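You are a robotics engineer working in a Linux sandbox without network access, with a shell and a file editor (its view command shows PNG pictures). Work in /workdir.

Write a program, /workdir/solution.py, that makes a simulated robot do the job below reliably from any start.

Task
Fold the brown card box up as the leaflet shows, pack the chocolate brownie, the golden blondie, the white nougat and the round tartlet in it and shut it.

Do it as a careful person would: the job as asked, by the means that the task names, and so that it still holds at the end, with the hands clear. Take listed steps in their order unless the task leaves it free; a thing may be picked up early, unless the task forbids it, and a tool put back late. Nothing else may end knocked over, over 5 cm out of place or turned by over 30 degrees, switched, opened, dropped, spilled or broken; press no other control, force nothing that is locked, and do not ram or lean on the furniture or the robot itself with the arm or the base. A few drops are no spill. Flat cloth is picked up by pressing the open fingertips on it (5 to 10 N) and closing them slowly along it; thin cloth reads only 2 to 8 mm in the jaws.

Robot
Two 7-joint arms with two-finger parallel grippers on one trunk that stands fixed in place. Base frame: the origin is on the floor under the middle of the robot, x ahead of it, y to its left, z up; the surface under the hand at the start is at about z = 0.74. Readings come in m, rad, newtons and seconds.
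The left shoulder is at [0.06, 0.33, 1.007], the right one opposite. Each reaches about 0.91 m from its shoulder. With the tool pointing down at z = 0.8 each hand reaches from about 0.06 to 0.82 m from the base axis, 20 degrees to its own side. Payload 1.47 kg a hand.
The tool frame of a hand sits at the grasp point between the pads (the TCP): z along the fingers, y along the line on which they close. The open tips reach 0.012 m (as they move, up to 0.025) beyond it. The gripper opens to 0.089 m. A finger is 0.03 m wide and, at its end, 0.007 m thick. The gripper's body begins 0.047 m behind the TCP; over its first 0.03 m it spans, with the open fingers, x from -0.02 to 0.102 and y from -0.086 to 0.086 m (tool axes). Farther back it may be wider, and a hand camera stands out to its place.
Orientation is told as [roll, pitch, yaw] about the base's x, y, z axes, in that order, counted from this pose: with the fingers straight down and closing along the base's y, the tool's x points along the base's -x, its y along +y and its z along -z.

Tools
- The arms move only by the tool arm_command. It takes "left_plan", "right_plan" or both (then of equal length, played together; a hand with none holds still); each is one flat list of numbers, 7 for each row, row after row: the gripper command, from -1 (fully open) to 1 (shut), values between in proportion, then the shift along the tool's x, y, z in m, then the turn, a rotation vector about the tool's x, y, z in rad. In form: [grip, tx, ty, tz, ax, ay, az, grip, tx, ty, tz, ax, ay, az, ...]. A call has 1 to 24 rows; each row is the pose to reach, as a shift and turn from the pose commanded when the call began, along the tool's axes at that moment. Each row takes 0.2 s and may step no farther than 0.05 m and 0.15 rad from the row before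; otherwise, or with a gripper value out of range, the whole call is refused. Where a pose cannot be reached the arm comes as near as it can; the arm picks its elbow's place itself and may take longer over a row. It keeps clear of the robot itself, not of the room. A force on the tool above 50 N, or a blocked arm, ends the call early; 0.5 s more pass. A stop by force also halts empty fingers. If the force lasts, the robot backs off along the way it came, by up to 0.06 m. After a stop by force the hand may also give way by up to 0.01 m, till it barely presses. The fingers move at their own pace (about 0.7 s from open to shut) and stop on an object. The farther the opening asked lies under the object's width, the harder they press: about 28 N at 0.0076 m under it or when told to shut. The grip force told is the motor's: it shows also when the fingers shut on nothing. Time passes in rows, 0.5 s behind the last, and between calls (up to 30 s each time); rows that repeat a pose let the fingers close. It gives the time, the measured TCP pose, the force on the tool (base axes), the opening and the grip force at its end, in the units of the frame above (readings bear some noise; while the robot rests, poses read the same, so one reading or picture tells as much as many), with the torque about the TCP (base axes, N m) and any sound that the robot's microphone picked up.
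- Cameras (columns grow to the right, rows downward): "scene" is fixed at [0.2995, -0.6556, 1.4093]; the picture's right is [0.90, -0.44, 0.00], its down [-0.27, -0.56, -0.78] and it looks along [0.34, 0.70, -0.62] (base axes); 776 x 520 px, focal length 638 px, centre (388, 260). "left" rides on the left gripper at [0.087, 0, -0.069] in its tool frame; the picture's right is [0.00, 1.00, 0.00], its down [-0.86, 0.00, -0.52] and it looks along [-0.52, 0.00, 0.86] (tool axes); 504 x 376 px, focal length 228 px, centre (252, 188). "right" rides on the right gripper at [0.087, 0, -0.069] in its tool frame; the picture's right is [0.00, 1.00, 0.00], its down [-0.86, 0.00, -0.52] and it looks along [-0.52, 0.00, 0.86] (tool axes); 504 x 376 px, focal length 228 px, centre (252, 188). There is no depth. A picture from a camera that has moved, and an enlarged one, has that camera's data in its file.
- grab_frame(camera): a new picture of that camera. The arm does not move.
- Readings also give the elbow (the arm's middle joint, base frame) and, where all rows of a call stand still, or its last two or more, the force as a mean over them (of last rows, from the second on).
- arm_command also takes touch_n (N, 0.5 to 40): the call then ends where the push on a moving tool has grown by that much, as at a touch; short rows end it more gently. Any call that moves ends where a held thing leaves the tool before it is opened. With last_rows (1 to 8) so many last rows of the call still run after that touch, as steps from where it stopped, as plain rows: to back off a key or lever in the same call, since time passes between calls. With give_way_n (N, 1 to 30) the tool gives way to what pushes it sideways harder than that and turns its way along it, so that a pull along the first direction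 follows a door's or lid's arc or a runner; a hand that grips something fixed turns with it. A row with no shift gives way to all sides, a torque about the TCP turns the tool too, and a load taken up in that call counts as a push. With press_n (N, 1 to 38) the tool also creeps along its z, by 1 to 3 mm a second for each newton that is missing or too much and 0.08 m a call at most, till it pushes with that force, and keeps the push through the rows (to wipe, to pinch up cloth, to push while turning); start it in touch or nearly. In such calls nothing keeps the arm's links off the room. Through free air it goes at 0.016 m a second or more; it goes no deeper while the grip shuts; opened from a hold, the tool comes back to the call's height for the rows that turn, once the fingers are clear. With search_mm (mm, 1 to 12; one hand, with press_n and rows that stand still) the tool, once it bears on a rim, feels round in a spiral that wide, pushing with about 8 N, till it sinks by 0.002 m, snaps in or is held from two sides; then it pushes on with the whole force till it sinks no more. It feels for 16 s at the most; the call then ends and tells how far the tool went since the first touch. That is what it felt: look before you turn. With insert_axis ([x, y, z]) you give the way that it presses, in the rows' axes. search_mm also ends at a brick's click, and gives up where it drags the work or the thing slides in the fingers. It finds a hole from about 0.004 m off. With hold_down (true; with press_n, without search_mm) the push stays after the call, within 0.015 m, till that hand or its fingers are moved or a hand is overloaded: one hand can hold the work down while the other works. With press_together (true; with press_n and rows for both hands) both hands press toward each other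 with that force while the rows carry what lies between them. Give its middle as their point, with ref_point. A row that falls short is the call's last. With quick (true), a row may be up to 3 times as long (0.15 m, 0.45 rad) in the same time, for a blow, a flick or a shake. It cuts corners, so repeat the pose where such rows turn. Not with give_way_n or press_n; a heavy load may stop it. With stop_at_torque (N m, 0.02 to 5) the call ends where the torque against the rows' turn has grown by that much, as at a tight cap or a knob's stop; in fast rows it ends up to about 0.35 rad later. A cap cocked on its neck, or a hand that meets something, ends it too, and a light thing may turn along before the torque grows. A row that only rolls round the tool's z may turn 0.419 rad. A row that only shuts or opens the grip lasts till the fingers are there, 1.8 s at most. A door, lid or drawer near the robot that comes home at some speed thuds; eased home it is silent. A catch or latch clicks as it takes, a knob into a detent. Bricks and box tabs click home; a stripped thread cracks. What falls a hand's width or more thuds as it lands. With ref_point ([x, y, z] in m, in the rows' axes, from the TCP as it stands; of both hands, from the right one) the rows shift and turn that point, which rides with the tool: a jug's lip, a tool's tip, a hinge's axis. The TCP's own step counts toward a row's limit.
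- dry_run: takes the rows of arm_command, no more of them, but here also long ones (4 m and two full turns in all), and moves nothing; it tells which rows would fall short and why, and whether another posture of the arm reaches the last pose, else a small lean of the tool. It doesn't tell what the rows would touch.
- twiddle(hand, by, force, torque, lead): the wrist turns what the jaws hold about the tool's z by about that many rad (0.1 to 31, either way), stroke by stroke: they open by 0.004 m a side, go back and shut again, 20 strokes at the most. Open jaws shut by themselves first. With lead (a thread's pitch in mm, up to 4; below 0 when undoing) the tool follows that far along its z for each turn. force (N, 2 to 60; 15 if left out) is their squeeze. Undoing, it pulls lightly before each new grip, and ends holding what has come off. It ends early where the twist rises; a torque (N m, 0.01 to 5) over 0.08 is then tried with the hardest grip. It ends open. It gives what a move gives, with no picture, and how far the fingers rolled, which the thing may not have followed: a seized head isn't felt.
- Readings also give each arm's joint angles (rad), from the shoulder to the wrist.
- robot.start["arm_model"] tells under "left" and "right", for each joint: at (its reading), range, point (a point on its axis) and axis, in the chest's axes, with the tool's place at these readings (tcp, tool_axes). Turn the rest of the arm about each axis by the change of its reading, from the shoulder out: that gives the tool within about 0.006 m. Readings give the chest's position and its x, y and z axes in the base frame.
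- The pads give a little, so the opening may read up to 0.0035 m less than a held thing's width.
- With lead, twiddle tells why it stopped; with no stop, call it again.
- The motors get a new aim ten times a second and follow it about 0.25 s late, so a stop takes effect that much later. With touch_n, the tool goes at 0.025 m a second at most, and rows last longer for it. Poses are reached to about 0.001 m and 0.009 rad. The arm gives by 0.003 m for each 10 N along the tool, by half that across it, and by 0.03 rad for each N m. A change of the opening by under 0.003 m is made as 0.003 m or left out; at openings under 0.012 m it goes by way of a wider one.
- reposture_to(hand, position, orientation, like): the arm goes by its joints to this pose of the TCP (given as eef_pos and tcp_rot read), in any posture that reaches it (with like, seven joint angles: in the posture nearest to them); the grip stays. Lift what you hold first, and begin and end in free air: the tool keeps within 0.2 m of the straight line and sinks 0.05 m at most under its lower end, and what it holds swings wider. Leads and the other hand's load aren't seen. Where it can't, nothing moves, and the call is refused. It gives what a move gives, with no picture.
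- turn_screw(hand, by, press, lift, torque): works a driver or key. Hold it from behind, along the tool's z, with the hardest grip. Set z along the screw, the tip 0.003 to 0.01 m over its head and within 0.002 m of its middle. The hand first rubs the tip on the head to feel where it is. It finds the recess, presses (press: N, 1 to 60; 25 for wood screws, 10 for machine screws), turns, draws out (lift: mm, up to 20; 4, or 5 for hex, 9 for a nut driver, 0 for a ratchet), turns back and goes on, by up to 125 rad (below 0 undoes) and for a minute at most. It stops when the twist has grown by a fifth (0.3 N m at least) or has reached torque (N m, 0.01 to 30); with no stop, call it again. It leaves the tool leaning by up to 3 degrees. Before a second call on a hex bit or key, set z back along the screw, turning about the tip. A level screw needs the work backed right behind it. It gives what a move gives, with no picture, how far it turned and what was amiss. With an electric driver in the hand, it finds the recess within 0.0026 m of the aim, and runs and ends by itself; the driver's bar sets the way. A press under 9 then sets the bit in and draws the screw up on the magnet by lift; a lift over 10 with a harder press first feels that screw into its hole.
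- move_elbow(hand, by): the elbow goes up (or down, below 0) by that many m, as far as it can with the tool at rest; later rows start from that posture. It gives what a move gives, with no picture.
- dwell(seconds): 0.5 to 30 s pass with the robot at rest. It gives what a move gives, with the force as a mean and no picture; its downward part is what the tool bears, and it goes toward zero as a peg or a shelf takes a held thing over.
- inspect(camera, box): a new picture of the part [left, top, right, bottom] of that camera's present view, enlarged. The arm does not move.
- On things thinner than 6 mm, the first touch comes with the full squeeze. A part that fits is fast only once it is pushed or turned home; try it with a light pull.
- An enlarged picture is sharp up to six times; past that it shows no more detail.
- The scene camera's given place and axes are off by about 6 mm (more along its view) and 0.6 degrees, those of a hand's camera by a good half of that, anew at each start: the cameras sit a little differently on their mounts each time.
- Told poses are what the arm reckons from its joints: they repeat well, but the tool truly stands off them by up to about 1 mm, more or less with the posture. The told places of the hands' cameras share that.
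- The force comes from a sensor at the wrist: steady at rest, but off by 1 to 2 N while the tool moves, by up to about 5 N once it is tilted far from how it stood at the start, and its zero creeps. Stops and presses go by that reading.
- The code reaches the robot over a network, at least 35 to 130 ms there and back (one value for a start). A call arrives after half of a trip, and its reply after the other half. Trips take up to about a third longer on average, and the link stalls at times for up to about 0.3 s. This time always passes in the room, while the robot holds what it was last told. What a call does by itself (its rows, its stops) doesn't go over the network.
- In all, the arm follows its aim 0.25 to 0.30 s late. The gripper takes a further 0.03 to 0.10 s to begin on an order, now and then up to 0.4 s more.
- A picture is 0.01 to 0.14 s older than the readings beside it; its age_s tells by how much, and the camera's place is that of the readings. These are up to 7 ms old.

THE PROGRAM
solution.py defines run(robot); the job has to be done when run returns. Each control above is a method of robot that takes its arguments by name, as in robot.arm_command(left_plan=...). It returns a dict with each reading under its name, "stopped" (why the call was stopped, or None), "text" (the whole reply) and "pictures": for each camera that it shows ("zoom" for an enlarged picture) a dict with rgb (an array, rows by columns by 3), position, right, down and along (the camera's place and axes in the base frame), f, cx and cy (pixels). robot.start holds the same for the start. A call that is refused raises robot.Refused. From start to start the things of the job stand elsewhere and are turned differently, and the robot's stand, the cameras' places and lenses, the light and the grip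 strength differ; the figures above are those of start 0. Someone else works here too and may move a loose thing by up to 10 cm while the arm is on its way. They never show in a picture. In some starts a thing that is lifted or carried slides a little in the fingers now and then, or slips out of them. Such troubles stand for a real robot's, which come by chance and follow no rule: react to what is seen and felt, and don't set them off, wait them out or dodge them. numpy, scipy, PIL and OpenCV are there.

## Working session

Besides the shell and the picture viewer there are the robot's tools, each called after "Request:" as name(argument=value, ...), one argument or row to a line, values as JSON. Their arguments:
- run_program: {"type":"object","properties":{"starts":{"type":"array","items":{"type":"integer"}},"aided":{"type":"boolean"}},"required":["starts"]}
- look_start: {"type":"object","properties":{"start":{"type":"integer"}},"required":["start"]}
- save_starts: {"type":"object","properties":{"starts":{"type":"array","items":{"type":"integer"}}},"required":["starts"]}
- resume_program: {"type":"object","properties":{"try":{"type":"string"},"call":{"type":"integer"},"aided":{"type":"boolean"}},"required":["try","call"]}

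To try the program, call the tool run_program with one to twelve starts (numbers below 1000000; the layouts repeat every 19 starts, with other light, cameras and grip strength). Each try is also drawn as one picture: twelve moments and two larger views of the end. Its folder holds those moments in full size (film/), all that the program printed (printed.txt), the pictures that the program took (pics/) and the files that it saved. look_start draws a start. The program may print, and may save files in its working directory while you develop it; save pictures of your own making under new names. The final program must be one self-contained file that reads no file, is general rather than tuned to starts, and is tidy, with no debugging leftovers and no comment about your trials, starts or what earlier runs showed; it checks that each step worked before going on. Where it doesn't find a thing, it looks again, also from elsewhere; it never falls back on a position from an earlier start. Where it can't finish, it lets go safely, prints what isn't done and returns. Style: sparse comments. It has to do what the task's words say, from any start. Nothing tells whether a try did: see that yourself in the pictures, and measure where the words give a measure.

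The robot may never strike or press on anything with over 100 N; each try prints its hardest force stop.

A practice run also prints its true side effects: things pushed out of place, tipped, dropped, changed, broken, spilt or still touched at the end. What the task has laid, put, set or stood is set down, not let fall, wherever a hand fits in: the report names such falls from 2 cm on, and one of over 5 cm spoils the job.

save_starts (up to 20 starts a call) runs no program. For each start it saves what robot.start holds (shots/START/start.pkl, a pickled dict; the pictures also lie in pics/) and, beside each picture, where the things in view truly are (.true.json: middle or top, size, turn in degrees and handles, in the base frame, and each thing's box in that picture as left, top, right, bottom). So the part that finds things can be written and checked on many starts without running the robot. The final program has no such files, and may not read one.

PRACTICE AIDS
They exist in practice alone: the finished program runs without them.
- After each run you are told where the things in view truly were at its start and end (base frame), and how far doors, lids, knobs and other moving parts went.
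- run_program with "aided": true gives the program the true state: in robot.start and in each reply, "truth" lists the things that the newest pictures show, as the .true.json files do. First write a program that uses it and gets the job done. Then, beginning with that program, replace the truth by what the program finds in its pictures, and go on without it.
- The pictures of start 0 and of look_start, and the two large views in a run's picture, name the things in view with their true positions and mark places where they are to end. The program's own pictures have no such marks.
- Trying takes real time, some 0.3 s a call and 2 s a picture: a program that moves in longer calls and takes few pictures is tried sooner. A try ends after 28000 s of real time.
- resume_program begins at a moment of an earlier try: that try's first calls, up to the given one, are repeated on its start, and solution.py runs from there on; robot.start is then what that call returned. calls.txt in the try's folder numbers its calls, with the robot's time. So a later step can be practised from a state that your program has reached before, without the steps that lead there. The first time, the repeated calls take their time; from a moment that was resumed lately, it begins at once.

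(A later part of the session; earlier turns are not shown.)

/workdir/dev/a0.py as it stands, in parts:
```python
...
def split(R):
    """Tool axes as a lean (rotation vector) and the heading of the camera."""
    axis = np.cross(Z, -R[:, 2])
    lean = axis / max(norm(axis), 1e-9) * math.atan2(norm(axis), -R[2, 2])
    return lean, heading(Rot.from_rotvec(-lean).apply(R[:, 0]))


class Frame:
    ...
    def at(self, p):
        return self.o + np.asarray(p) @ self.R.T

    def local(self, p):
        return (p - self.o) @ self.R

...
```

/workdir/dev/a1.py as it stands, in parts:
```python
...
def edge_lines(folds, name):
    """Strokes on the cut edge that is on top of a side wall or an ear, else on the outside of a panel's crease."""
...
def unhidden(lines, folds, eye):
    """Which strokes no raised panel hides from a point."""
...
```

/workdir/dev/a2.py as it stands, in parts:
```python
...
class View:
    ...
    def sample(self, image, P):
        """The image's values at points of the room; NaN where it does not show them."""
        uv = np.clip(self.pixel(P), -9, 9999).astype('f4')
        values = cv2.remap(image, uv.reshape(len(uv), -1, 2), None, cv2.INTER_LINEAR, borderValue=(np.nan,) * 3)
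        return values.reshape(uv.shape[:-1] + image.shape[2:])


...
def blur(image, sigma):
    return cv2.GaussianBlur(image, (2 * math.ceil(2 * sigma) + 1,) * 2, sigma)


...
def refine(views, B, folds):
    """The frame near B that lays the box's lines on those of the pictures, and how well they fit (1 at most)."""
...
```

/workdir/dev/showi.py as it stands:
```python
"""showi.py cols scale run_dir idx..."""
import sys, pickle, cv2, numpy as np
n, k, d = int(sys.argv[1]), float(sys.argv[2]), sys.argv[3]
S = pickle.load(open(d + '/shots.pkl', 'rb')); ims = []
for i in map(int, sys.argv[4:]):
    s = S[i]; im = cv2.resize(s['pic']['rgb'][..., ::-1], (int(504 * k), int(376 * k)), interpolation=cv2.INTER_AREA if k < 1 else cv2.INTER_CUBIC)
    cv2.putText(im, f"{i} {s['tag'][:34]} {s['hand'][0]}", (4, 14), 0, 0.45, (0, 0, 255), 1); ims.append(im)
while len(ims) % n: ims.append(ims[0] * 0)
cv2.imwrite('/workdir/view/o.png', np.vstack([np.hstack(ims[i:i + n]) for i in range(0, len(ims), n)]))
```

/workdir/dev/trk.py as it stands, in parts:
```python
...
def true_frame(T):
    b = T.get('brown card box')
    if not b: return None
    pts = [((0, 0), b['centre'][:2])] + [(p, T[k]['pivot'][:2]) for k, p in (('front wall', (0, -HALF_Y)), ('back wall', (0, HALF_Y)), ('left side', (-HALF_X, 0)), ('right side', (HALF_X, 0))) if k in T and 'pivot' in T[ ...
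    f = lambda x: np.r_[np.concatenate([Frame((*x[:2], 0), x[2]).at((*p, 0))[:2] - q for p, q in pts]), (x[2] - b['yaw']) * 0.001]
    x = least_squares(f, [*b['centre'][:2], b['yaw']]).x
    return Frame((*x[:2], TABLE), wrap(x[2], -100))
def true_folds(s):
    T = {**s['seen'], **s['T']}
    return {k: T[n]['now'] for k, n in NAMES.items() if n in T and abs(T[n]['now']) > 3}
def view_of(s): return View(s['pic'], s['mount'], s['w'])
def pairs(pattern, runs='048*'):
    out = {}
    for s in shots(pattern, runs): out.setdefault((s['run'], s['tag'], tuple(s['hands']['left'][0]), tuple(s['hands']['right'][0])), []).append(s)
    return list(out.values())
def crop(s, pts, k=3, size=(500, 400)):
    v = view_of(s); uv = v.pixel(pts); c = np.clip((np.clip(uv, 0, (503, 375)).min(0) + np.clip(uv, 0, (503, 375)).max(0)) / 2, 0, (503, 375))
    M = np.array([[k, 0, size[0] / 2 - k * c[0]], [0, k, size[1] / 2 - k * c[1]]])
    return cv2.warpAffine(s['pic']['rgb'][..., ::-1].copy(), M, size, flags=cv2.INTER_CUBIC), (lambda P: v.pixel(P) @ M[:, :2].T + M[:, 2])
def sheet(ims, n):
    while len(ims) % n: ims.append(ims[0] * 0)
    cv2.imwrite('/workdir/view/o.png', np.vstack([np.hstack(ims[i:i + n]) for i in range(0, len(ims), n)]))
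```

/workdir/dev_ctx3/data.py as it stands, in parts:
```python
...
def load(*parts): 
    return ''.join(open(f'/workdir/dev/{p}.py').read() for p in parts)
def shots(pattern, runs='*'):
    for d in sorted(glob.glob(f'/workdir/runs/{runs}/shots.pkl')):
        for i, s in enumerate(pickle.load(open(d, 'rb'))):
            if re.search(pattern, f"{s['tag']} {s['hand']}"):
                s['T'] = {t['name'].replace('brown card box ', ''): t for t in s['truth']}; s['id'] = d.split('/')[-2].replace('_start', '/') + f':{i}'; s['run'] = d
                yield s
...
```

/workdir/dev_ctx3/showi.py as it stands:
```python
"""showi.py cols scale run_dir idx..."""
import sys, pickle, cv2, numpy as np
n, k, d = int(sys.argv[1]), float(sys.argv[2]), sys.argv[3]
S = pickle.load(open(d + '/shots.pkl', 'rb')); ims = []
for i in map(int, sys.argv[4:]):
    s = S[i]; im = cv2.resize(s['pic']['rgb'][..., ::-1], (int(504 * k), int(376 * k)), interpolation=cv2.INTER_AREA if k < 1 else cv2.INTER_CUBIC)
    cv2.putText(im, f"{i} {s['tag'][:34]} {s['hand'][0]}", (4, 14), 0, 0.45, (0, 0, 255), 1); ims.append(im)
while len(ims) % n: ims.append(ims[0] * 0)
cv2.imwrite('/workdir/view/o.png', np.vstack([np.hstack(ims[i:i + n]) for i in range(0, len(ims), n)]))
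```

```bash
cd /workdir; cat dev/data.py; python3 - <<'E'
import pickle
for st in (0,12):
    S=pickle.load(open(f'runs/050_start{st}/shots.pkl','rb'))
    print(st,[(i,s['tag'].split('<')[-1][:12],s['tag'].split()[0],s['hand'][0]) for i,s in enumerate(S) if 'view_box' in s['tag']])
E
ls runs | tail -30; du -sh runs; df -h /workdir | tail -1; nproc
```

```text
import pickle, glob, json, time, sys, os, re
import numpy as np
np.set_printoptions(precision=2, suppress=True, linewidth=200)
def load(*parts): 
    return ''.join(open(f'/workdir/dev/{p}.py').read() for p in parts)
def shots(pattern, runs='*'):
    for d in sorted(glob.glob(f'/workdir/runs/{runs}/shots.pkl')):
        for i, s in enumerate(pickle.load(open(d, 'rb'))):
            if re.search(pattern, f"{s['tag']} {s['hand']}"):
                s['T'] = {t['name'].replace('brown card box ', ''): t for t in s['truth']}; s['id'] = d.split('/')[-2].replace('_start', '/') + f':{i}'; s['run'] = d
                yield s
def starts(h):
    for s in range(19):
        r = pickle.load(open(f'/workdir/shots/{s}/start.pkl', 'rb'))
        yield dict(id=f's{s}', pic=r['pictures'][h], T={t['name']: t for t in json.load(open(f'/workdir/shots/{s}/pics/000_{h}.true.json'))['things']})
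N = ['chocolate brownie', 'golden blondie', 'white nougat', 'round tartlet']
0 [(11, 'raise_side:8', '1', 'l'), (12, 'raise_side:8', '1', 'r'), (15, 'raise_side:8', '2', 'l'), (16, 'raise_side:8', '2', 'r'), (19, 'fold_ears:87', '3', 'l'), (20, 'fold_ears:87', '3', 'r'), (23, 'fold_ears:87', '4', 'l'), (24, 'fold_ears:87', '4', 'r'), (27, 'bend_flaps:1', '6', 'l'), (28, 'bend_flaps:1', '6', 'r'), (30, 'bend_flaps:1', '6', 'l'), (34, 'pack_bake:11', '7', 'l'), (38, 'pack_bake:11', '8', 'l'), (42, 'pack_bake:11', '9', 'l'), (46, 'pack_bake:11', '10', 'l'), (47, 'wings_in:115', '11', 'l'), (48, 'wings_in:115', '11', 'r'), (51, 'wings_in:117', '11', 'l'), (52, 'wings_in:117', '11', 'r'), (55, 'tuck_in:1197', '12', 'l'), (56, 'tuck_in:1197', '12', 'r'), (58, 'press_lid:12', '13', 'l'), (59, 'press_lid:12', '13', 'r')]
12 [(12, 'raise_side:8', '1', 'l'), (13, 'raise_side:8', '1', 'r'), (16, 'raise_side:8', '2', 'l'), (17, 'raise_side:8', '2', 'r')]
034_start0
035_start0
036_start0
037_start0
038_start0
039_start0
040_start0
041_start0
042_start0
043_start0
044_start0
045_start0
046_start0
047_start1
047_start2
047_start3
047_start4
048_start1
048_start10
048_start16
048_start8
049_start0
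049_start12
049_start2
049_start4
049_start8
050_start0
050_start12
050_start4
050_start8
806M	runs
/dev/vda        252G  2.3G   79G   3% /
2
```

```bash
cd /workdir; python3 dev/showi.py 2 1.5 runs/050_start8 19 20 23 24; python3 - <<'E'
import pickle
for st in (4,8):
    S=pickle.load(open(f'runs/050_start{st}/shots.pkl','rb'))
    print(st,[(i,s['tag'].split()[0],s['hand'][0]) for i,s in enumerate(S) if 'view_box' in s['tag']])
E
```

```text
4 [(13, '1', 'l'), (14, '1', 'r'), (17, '2', 'l'), (18, '2', 'r'), (21, '3', 'l'), (22, '3', 'r'), (25, '4', 'l'), (26, '4', 'r'), (29, '6', 'l'), (30, '6', 'r'), (32, '6', 'l'), (36, '7', 'l'), (40, '8', 'l'), (44, '9', 'l'), (48, '10', 'l'), (49, '11', 'l'), (50, '11', 'r'), (53, '11', 'l'), (54, '11', 'r'), (57, '12', 'l'), (58, '12', 'r'), (60, '13', 'l'), (61, '13', 'r')]
8 [(13, '1', 'l'), (14, '1', 'r'), (17, '2', 'l'), (18, '2', 'r'), (21, '3', 'l'), (22, '3', 'r'), (25, '4', 'l'), (26, '4', 'r'), (29, '6', 'l'), (30, '6', 'r'), (32, '6', 'l'), (36, '7', 'l'), (40, '8', 'l'), (44, '9', 'l'), (48, '10', 'l'), (49, '11', 'l'), (50, '11', 'r'), (53, '11', 'l'), (54, '11', 'r'), (57, '12', 'l'), (58, '12', 'r'), (60, '13', 'l'), (61, '13', 'r')]
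```

View /workdir/view/o.png

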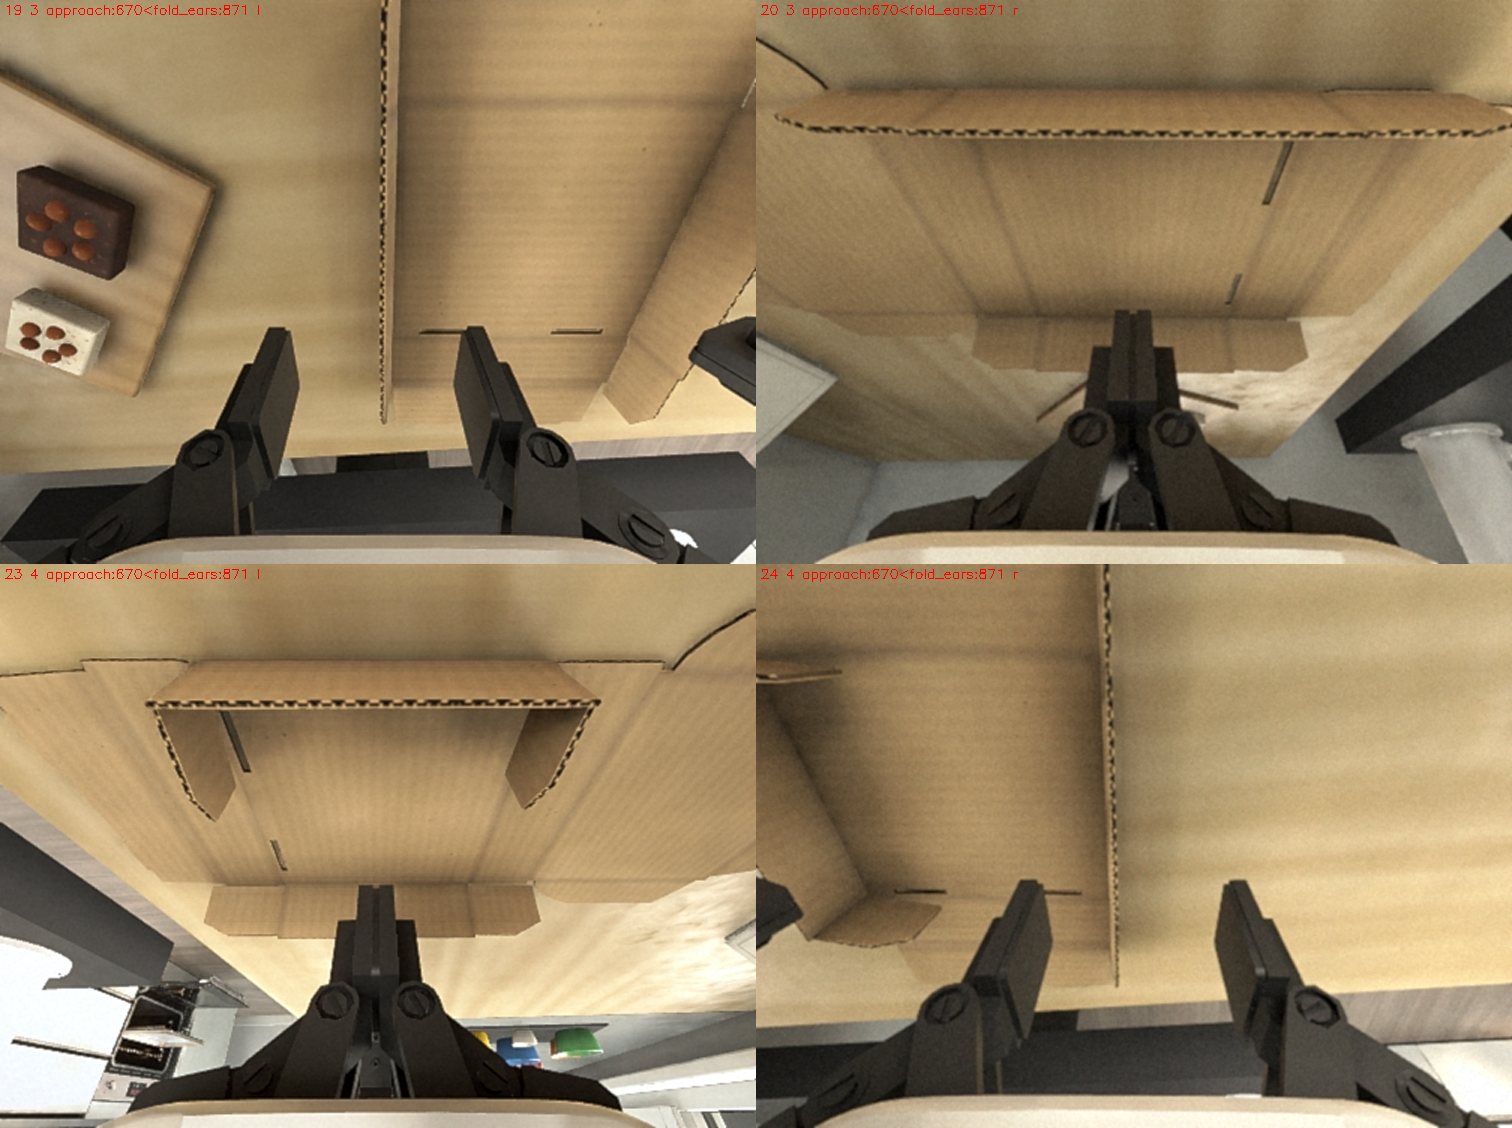

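```bash
cd /workdir; python3 dev/showi.py 2 1.5 runs/050_start8 17 18 25 26
```

```text
(no output)
```

View /workdir/view/o.png

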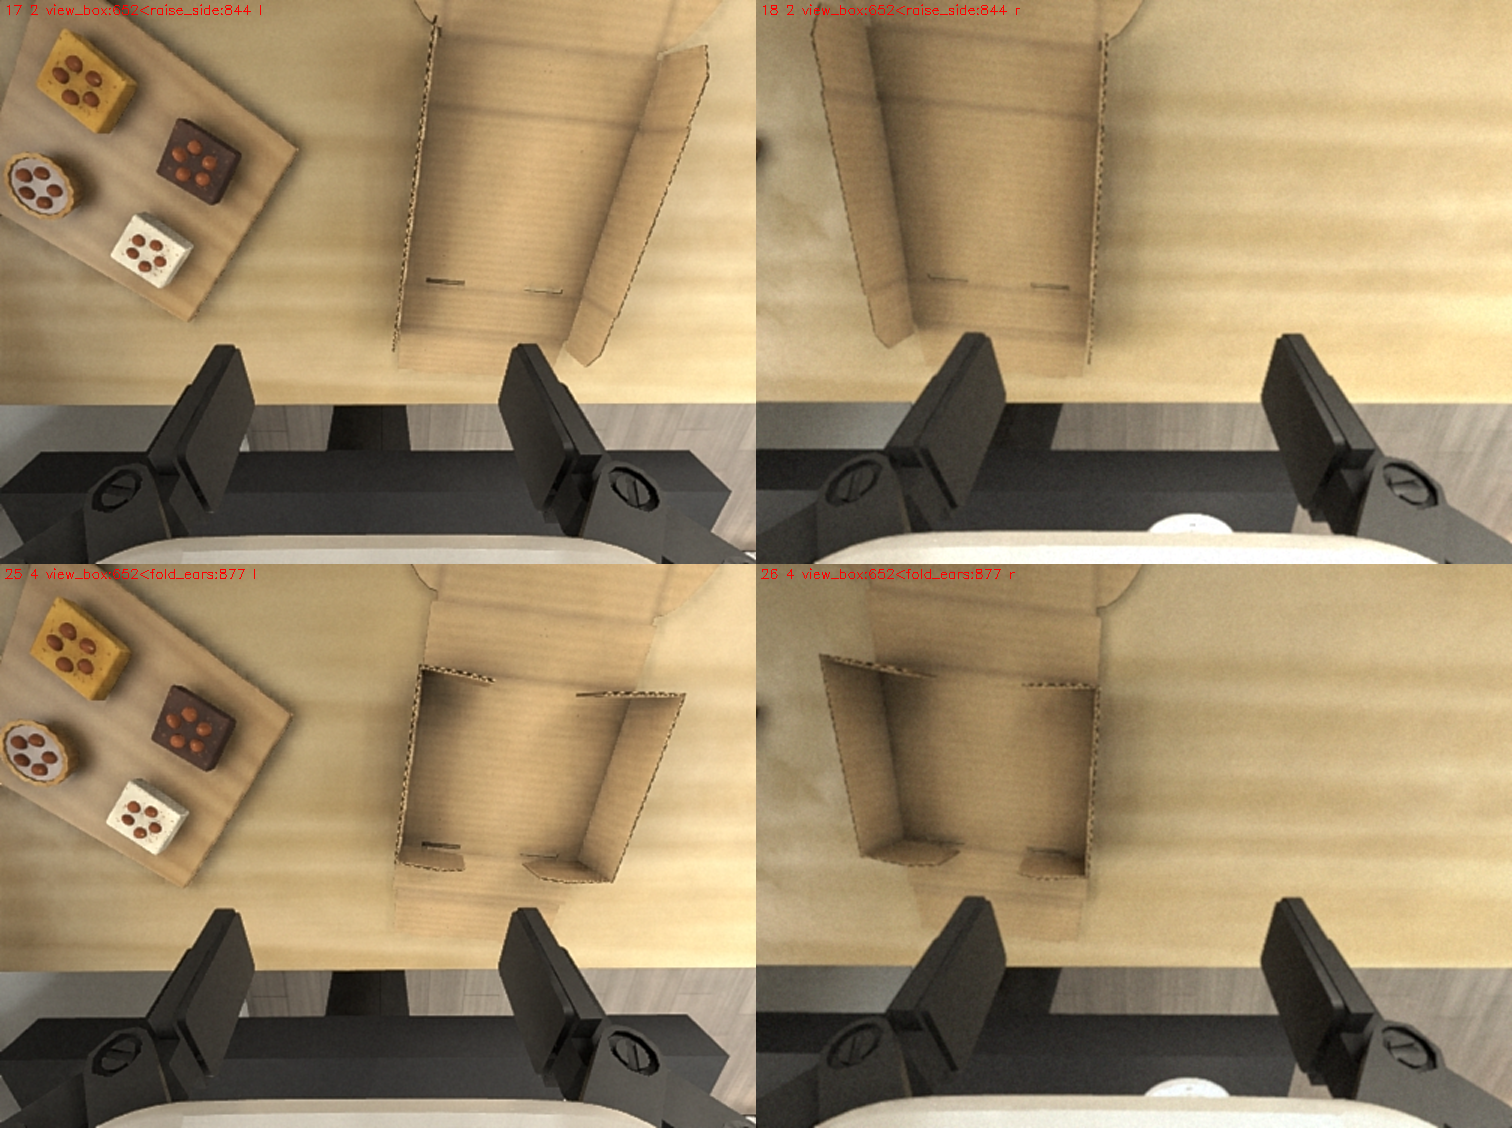

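```bash
cd /workdir/dev; cat > /tmp/g1.py <<'E'
import sys; sys.path.insert(0,'/workdir/dev')
from trk import *
P=pairs(r'^[1-4] view_box','050*')
print(len(P))
ims=[]
def energy(v):
    g=v.grey; return blur(np.abs(g-blur(g,1.2)),0.7)
def score(views,B,folds,name):
    L=np.array(edge_lines(folds,name)); Pts=(L[:,None,:3]+np.linspace(-0.007,0.007,9)[:,None]*L[:,None,3:6])
    out=[]
    for v in views:
        e=v.sample(v.E,B.at(Pts)).mean(1); seen=unhidden(L,folds,B.local(v.p))&np.isfinite(e)
        out.append(np.mean(np.minimum(e[seen]/v.noise,12)) if seen.any() else 0)
    return np.array(out)
for pr in P:
    vs=[view_of(s) for s in pr]; s=pr[-1]; T={**pr[0]['T'],**pr[-1]['T']}; G=true_frame(T); folds=true_folds(s)
    B,fit=refine(vs,Frame(*s['B'][:2]),s['B'][2])
    for v in vs: v.E=energy(v); v.noise=np.nanmedian(v.E)
    t=s['id']+' st'+s['tag'][0]+' noise %.3f %.3f '%(vs[0].noise,vs[1].noise)
    for name in folds:
        if name[0] not in('side','ear'): continue
        A=np.arange(10,126,2) if name[0]=='ear' else np.arange(14,100,1)
        S=np.array([score(vs,B,{**folds,name:a},name) for a in A]); m=np.sqrt(S.prod(1)); i=m.argmax()
        t+=f" {name[0][0]}{''.join('-+'[x>0] for x in name[1:])} {A[i]}/{folds[name]:.0f} {m[i]:.1f}({m[np.abs(A-A[i])>15].max():.1f})"
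    print(t)
    if len(ims)<4 and s['tag'][0]=='4':
        for q in pr:
            im,px=crop(q,G.at([(0,0,0.04)]),3,(750,700))
            for name in folds:
                for l in edge_lines(folds,name):
                    a,b=px(G.at([l[:3]-l[3:6]*0.003,l[:3]+l[3:6]*0.003])); cv2.line(im,tuple(a.astype(int)),tuple(b.astype(int)),(0,0,255),1)
            ims.append(im)
sheet(ims,2)
E
python3 /tmp/g1.py
```

```text
14
050/0:12 st1 noise 0.007 0.009  s+ 78/81 12.0(1.5)
050/0:16 st2 noise 0.007 0.009  s- 82/82 12.0(1.8) s+ 77/81 12.0(1.7)
050/0:20 st3 noise 0.007 0.009  s- 80/82 12.0(3.5) e-- 74/86 12.0(9.9) e-+ 92/96 12.0(7.5) s+ 78/81 12.0(1.6)
050/0:24 st4 noise 0.006 0.008  s- 85/82 12.0(0.9) e-- 74/86 12.0(10.9) e-+ 88/96 12.0(9.4) s+ 74/82 12.0(3.7) e+- 74/86 12.0(6.8) e++ 92/95 12.0(5.2)
050/12:13 st1 noise 0.011 0.006  s+ 78/82 12.0(1.5)
050/12:17 st2 noise 0.011 0.007  s- 83/82 12.0(1.7) s+ 78/82 12.0(1.4)
050/4:14 st1 noise 0.006 0.007  s+ 79/82 12.0(2.0)
050/4:18 st2 noise 0.005 0.009  s- 79/81 12.0(1.9) s+ 78/82 12.0(1.9)
050/4:22 st3 noise 0.005 0.008  s- 80/81 12.0(4.1) e-- 74/88 12.0(12.0) e-+ 92/95 12.0(8.2) s+ 78/82 12.0(2.0)
050/4:26 st4 noise 0.005 0.008  s- 79/81 12.0(4.2) e-- 74/88 12.0(12.0) e-+ 92/95 12.0(8.0) s+ 78/83 12.0(4.3) e+- 96/87 12.0(6.3) e++ 92/94 12.0(12.0)
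050/8:14 st1 noise 0.008 0.009  s+ 84/83 11.5(0.9)
050/8:18 st2 noise 0.008 0.009  s- 74/82 10.8(1.5) s+ 89/83 11.4(0.9)
050/8:22 st3 noise 0.008 0.009  s- 77/82 10.8(2.5) e-- 84/88 10.0(3.2) e-+ 96/95 12.0(4.5) s+ 85/83 11.0(0.9)
050/8:26 st4 noise 0.008 0.010  s- 72/82 9.8(2.7) e-- 74/88 9.3(5.2) e-+ 98/95 11.5(2.8) s+ 91/83 10.8(0.9) e+- 84/86 9.0(5.8) e++ 96/95 10.9(3.2)
```

View /workdir/view/o.png

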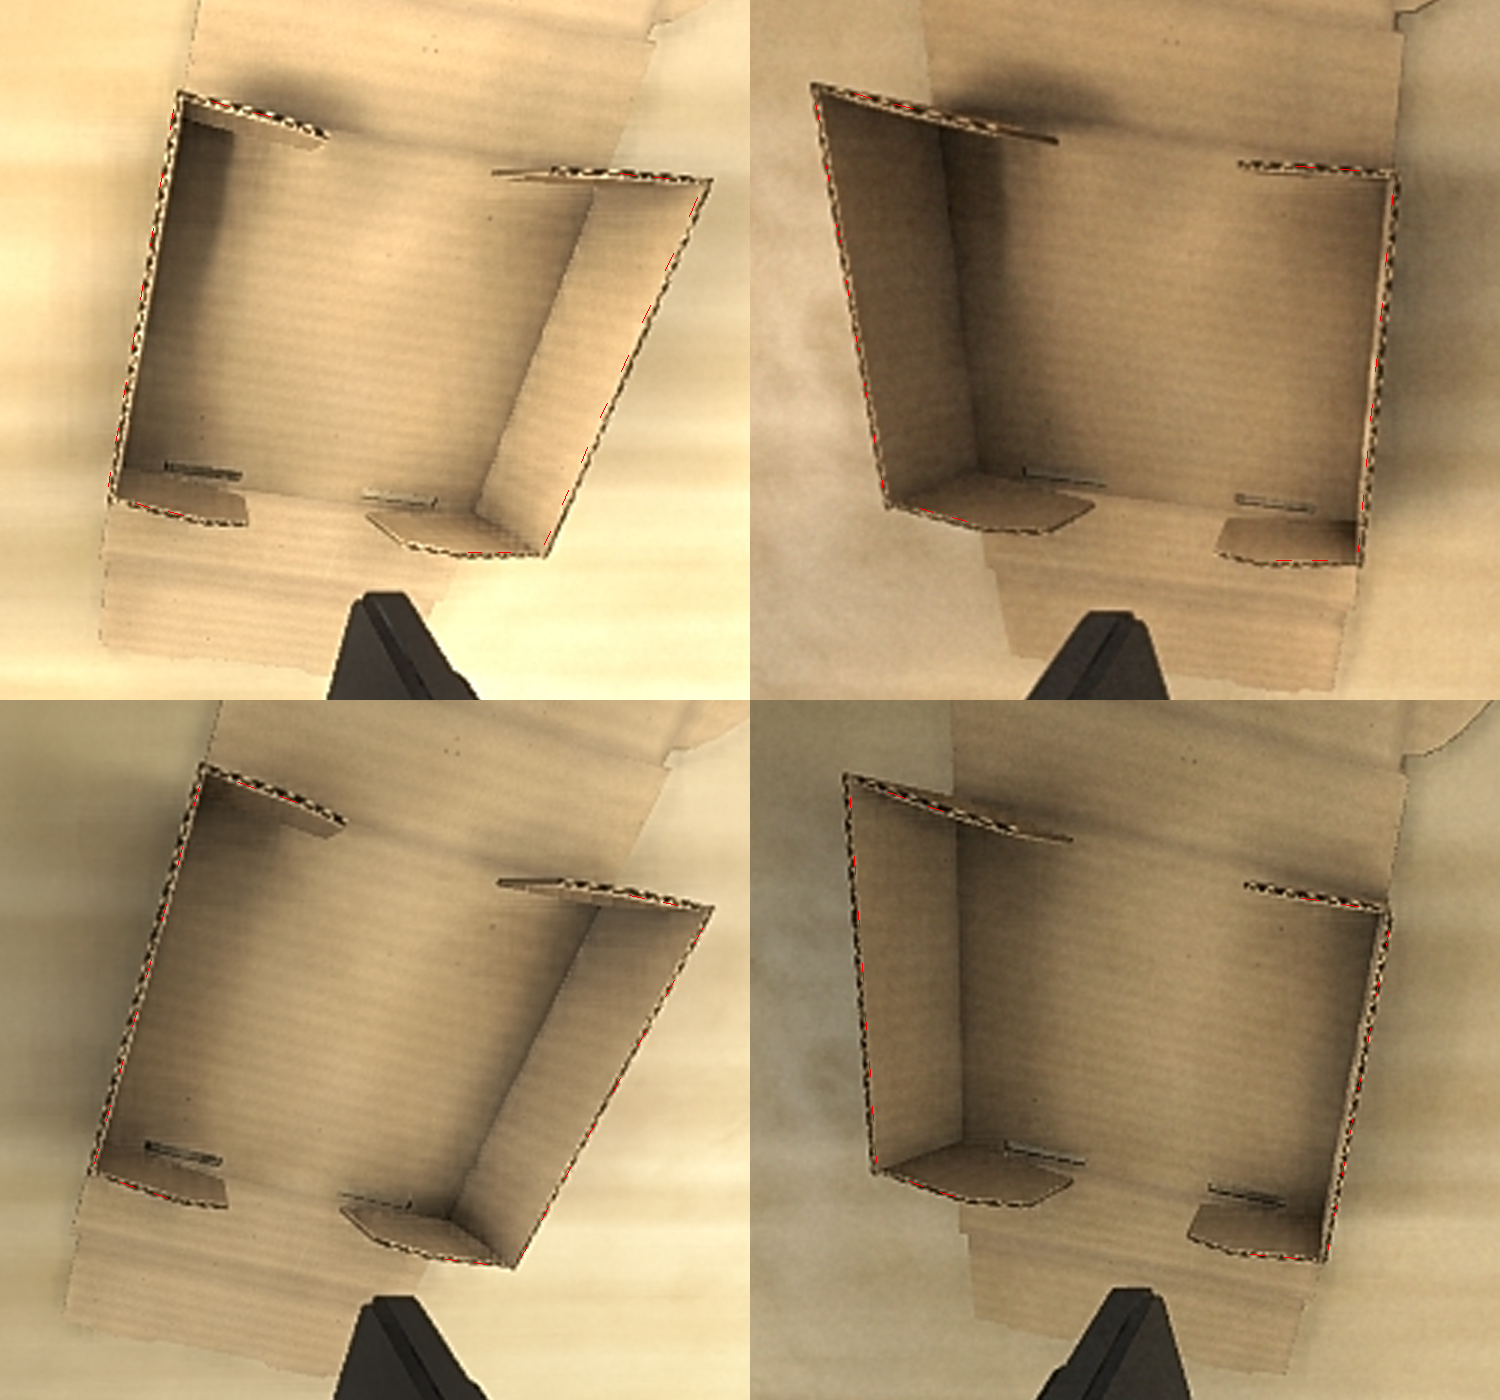

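```bash
cd /workdir; grep -h "locate" runs/050_start{0,4,8}/trace.txt | sed -E 's/:[0-9]+//g; s/view_box<//; s/ +/ /g' | cut -c1-90; python3 dev/showi.py 3 1.0 runs/050_start4 29 32 48 49 50 53 57 60 61
```

```text
 locate raise_side off 0.4 err [ 0.2 -0.8] 0.2 f0.81
 locate raise_side off 1.5 err [-1.1 -1. ] 0.2 f0.81
 locate fold_ears off 3.1 err [ 0.4 -0.1] -0.0 f0.82
 locate fold_ears off 3.8 err [-3.4 0.2] -0.1 f0.80
 locate bend_flaps off 5.9 err [ 1.7 -0.6] -0.2 f0.61
 locate bend_flaps off 2.1 err [ 3.5 -0.4] 0.2 f0.64
 locate pack_bake off 1.0 err [ 2.5 -0.3] 0.2 f0.61
 locate pack_bake off 0.9 err [ 1.8 -0.8] 0.2 f0.62
 locate pack_bake off 0.3 err [ 2.1 -0.8] 0.2 f0.62
 locate pack_bake off 0.3 err [ 2.3 -0.8] 0.2 f0.63
 locate wings_in off 0.7 err [ 1.8 -1.2] 0.2 f0.51
 locate wings_in off 21.1 err [ 1.5 -0.9] 0.1 f0.77
 locate tuck_in off 7.6 err [ 1.4 -0.8] 0.3 f0.70
 locate press_lid off 2.8 err [ 3.9 -0.8] 0.2 f0.66
 locate raise_side off 0.7 err [-1.3 1.2] -0.1 f0.87
 locate raise_side off 1.8 err [-1.9 0.8] -0.4 f0.83
 locate fold_ears off 1.2 err [-2.3 1.3] -0.4 f0.83
 locate fold_ears off 1.2 err [-1.9 1.1] -0.1 f0.81
 locate bend_flaps off 3.1 err [-1.7 1.1] 0.0 f0.74
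 locate bend_flaps off 2.6 err [-0.6 1.1] 0.1 f0.67
 locate pack_bake off 0.7 err [-0.1 1.7] 0.1 f0.66
 locate pack_bake off 0.3 err [0.1 1.7] 0.1 f0.64
 locate pack_bake off 0.7 err [0.4 1.2] 0.2 f0.62
 locate pack_bake off 0.7 err [-0.1 1.4] 0.1 f0.63
 locate wings_in off 2.8 err [-2.1 1.2] -0.3 f0.60
 locate wings_in off 6.2 err [-1.2 16.7] -0.0 f0.42
 CHEAT locate
 locate tuck_in off 4.3 err [-0.8 0.7] 0.4 f0.70
 locate press_lid off 4.3 err [2.7 1. ] 0.0 f0.66
 locate raise_side off 0.6 err [-0.9 0.1] -0.1 f0.85
 locate raise_side off 4.4 err [3.3 0.5] 0.0 f0.82
 locate fold_ears off 2.5 err [2.1 0.5] -0.0 f0.83
 locate fold_ears off 3.1 err [4.8 0.8] 0.1 f0.76
 locate bend_flaps off 7.9 err [-0.2 0.2] -0.1 f0.52
 locate bend_flaps off 3.9 err [2.8 0. ] 0.1 f0.50
 locate pack_bake off 1.2 err [3.5 0.1] 0.3 f0.48
 locate pack_bake off 1.2 err [2.7 0.3] 0.1 f0.48
 locate pack_bake off 0.9 err [ 2.3 -0. ] 0.3 f0.49
 locate pack_bake off 2.3 err [ 0. -0.2] 0.3 f0.48
 locate wings_in off 3.5 err [2.9 0.1] -0.1 f0.41
 locate wings_in off 25.3 err [-0.4 -0.1] 0.2 f0.70
 locate tuck_in off 10.7 err [-0.2 -0.3] 0.0 f0.68
 locate press_lid off 3.0 err [ 2.8 -0. ] 0.0 f0.63
```

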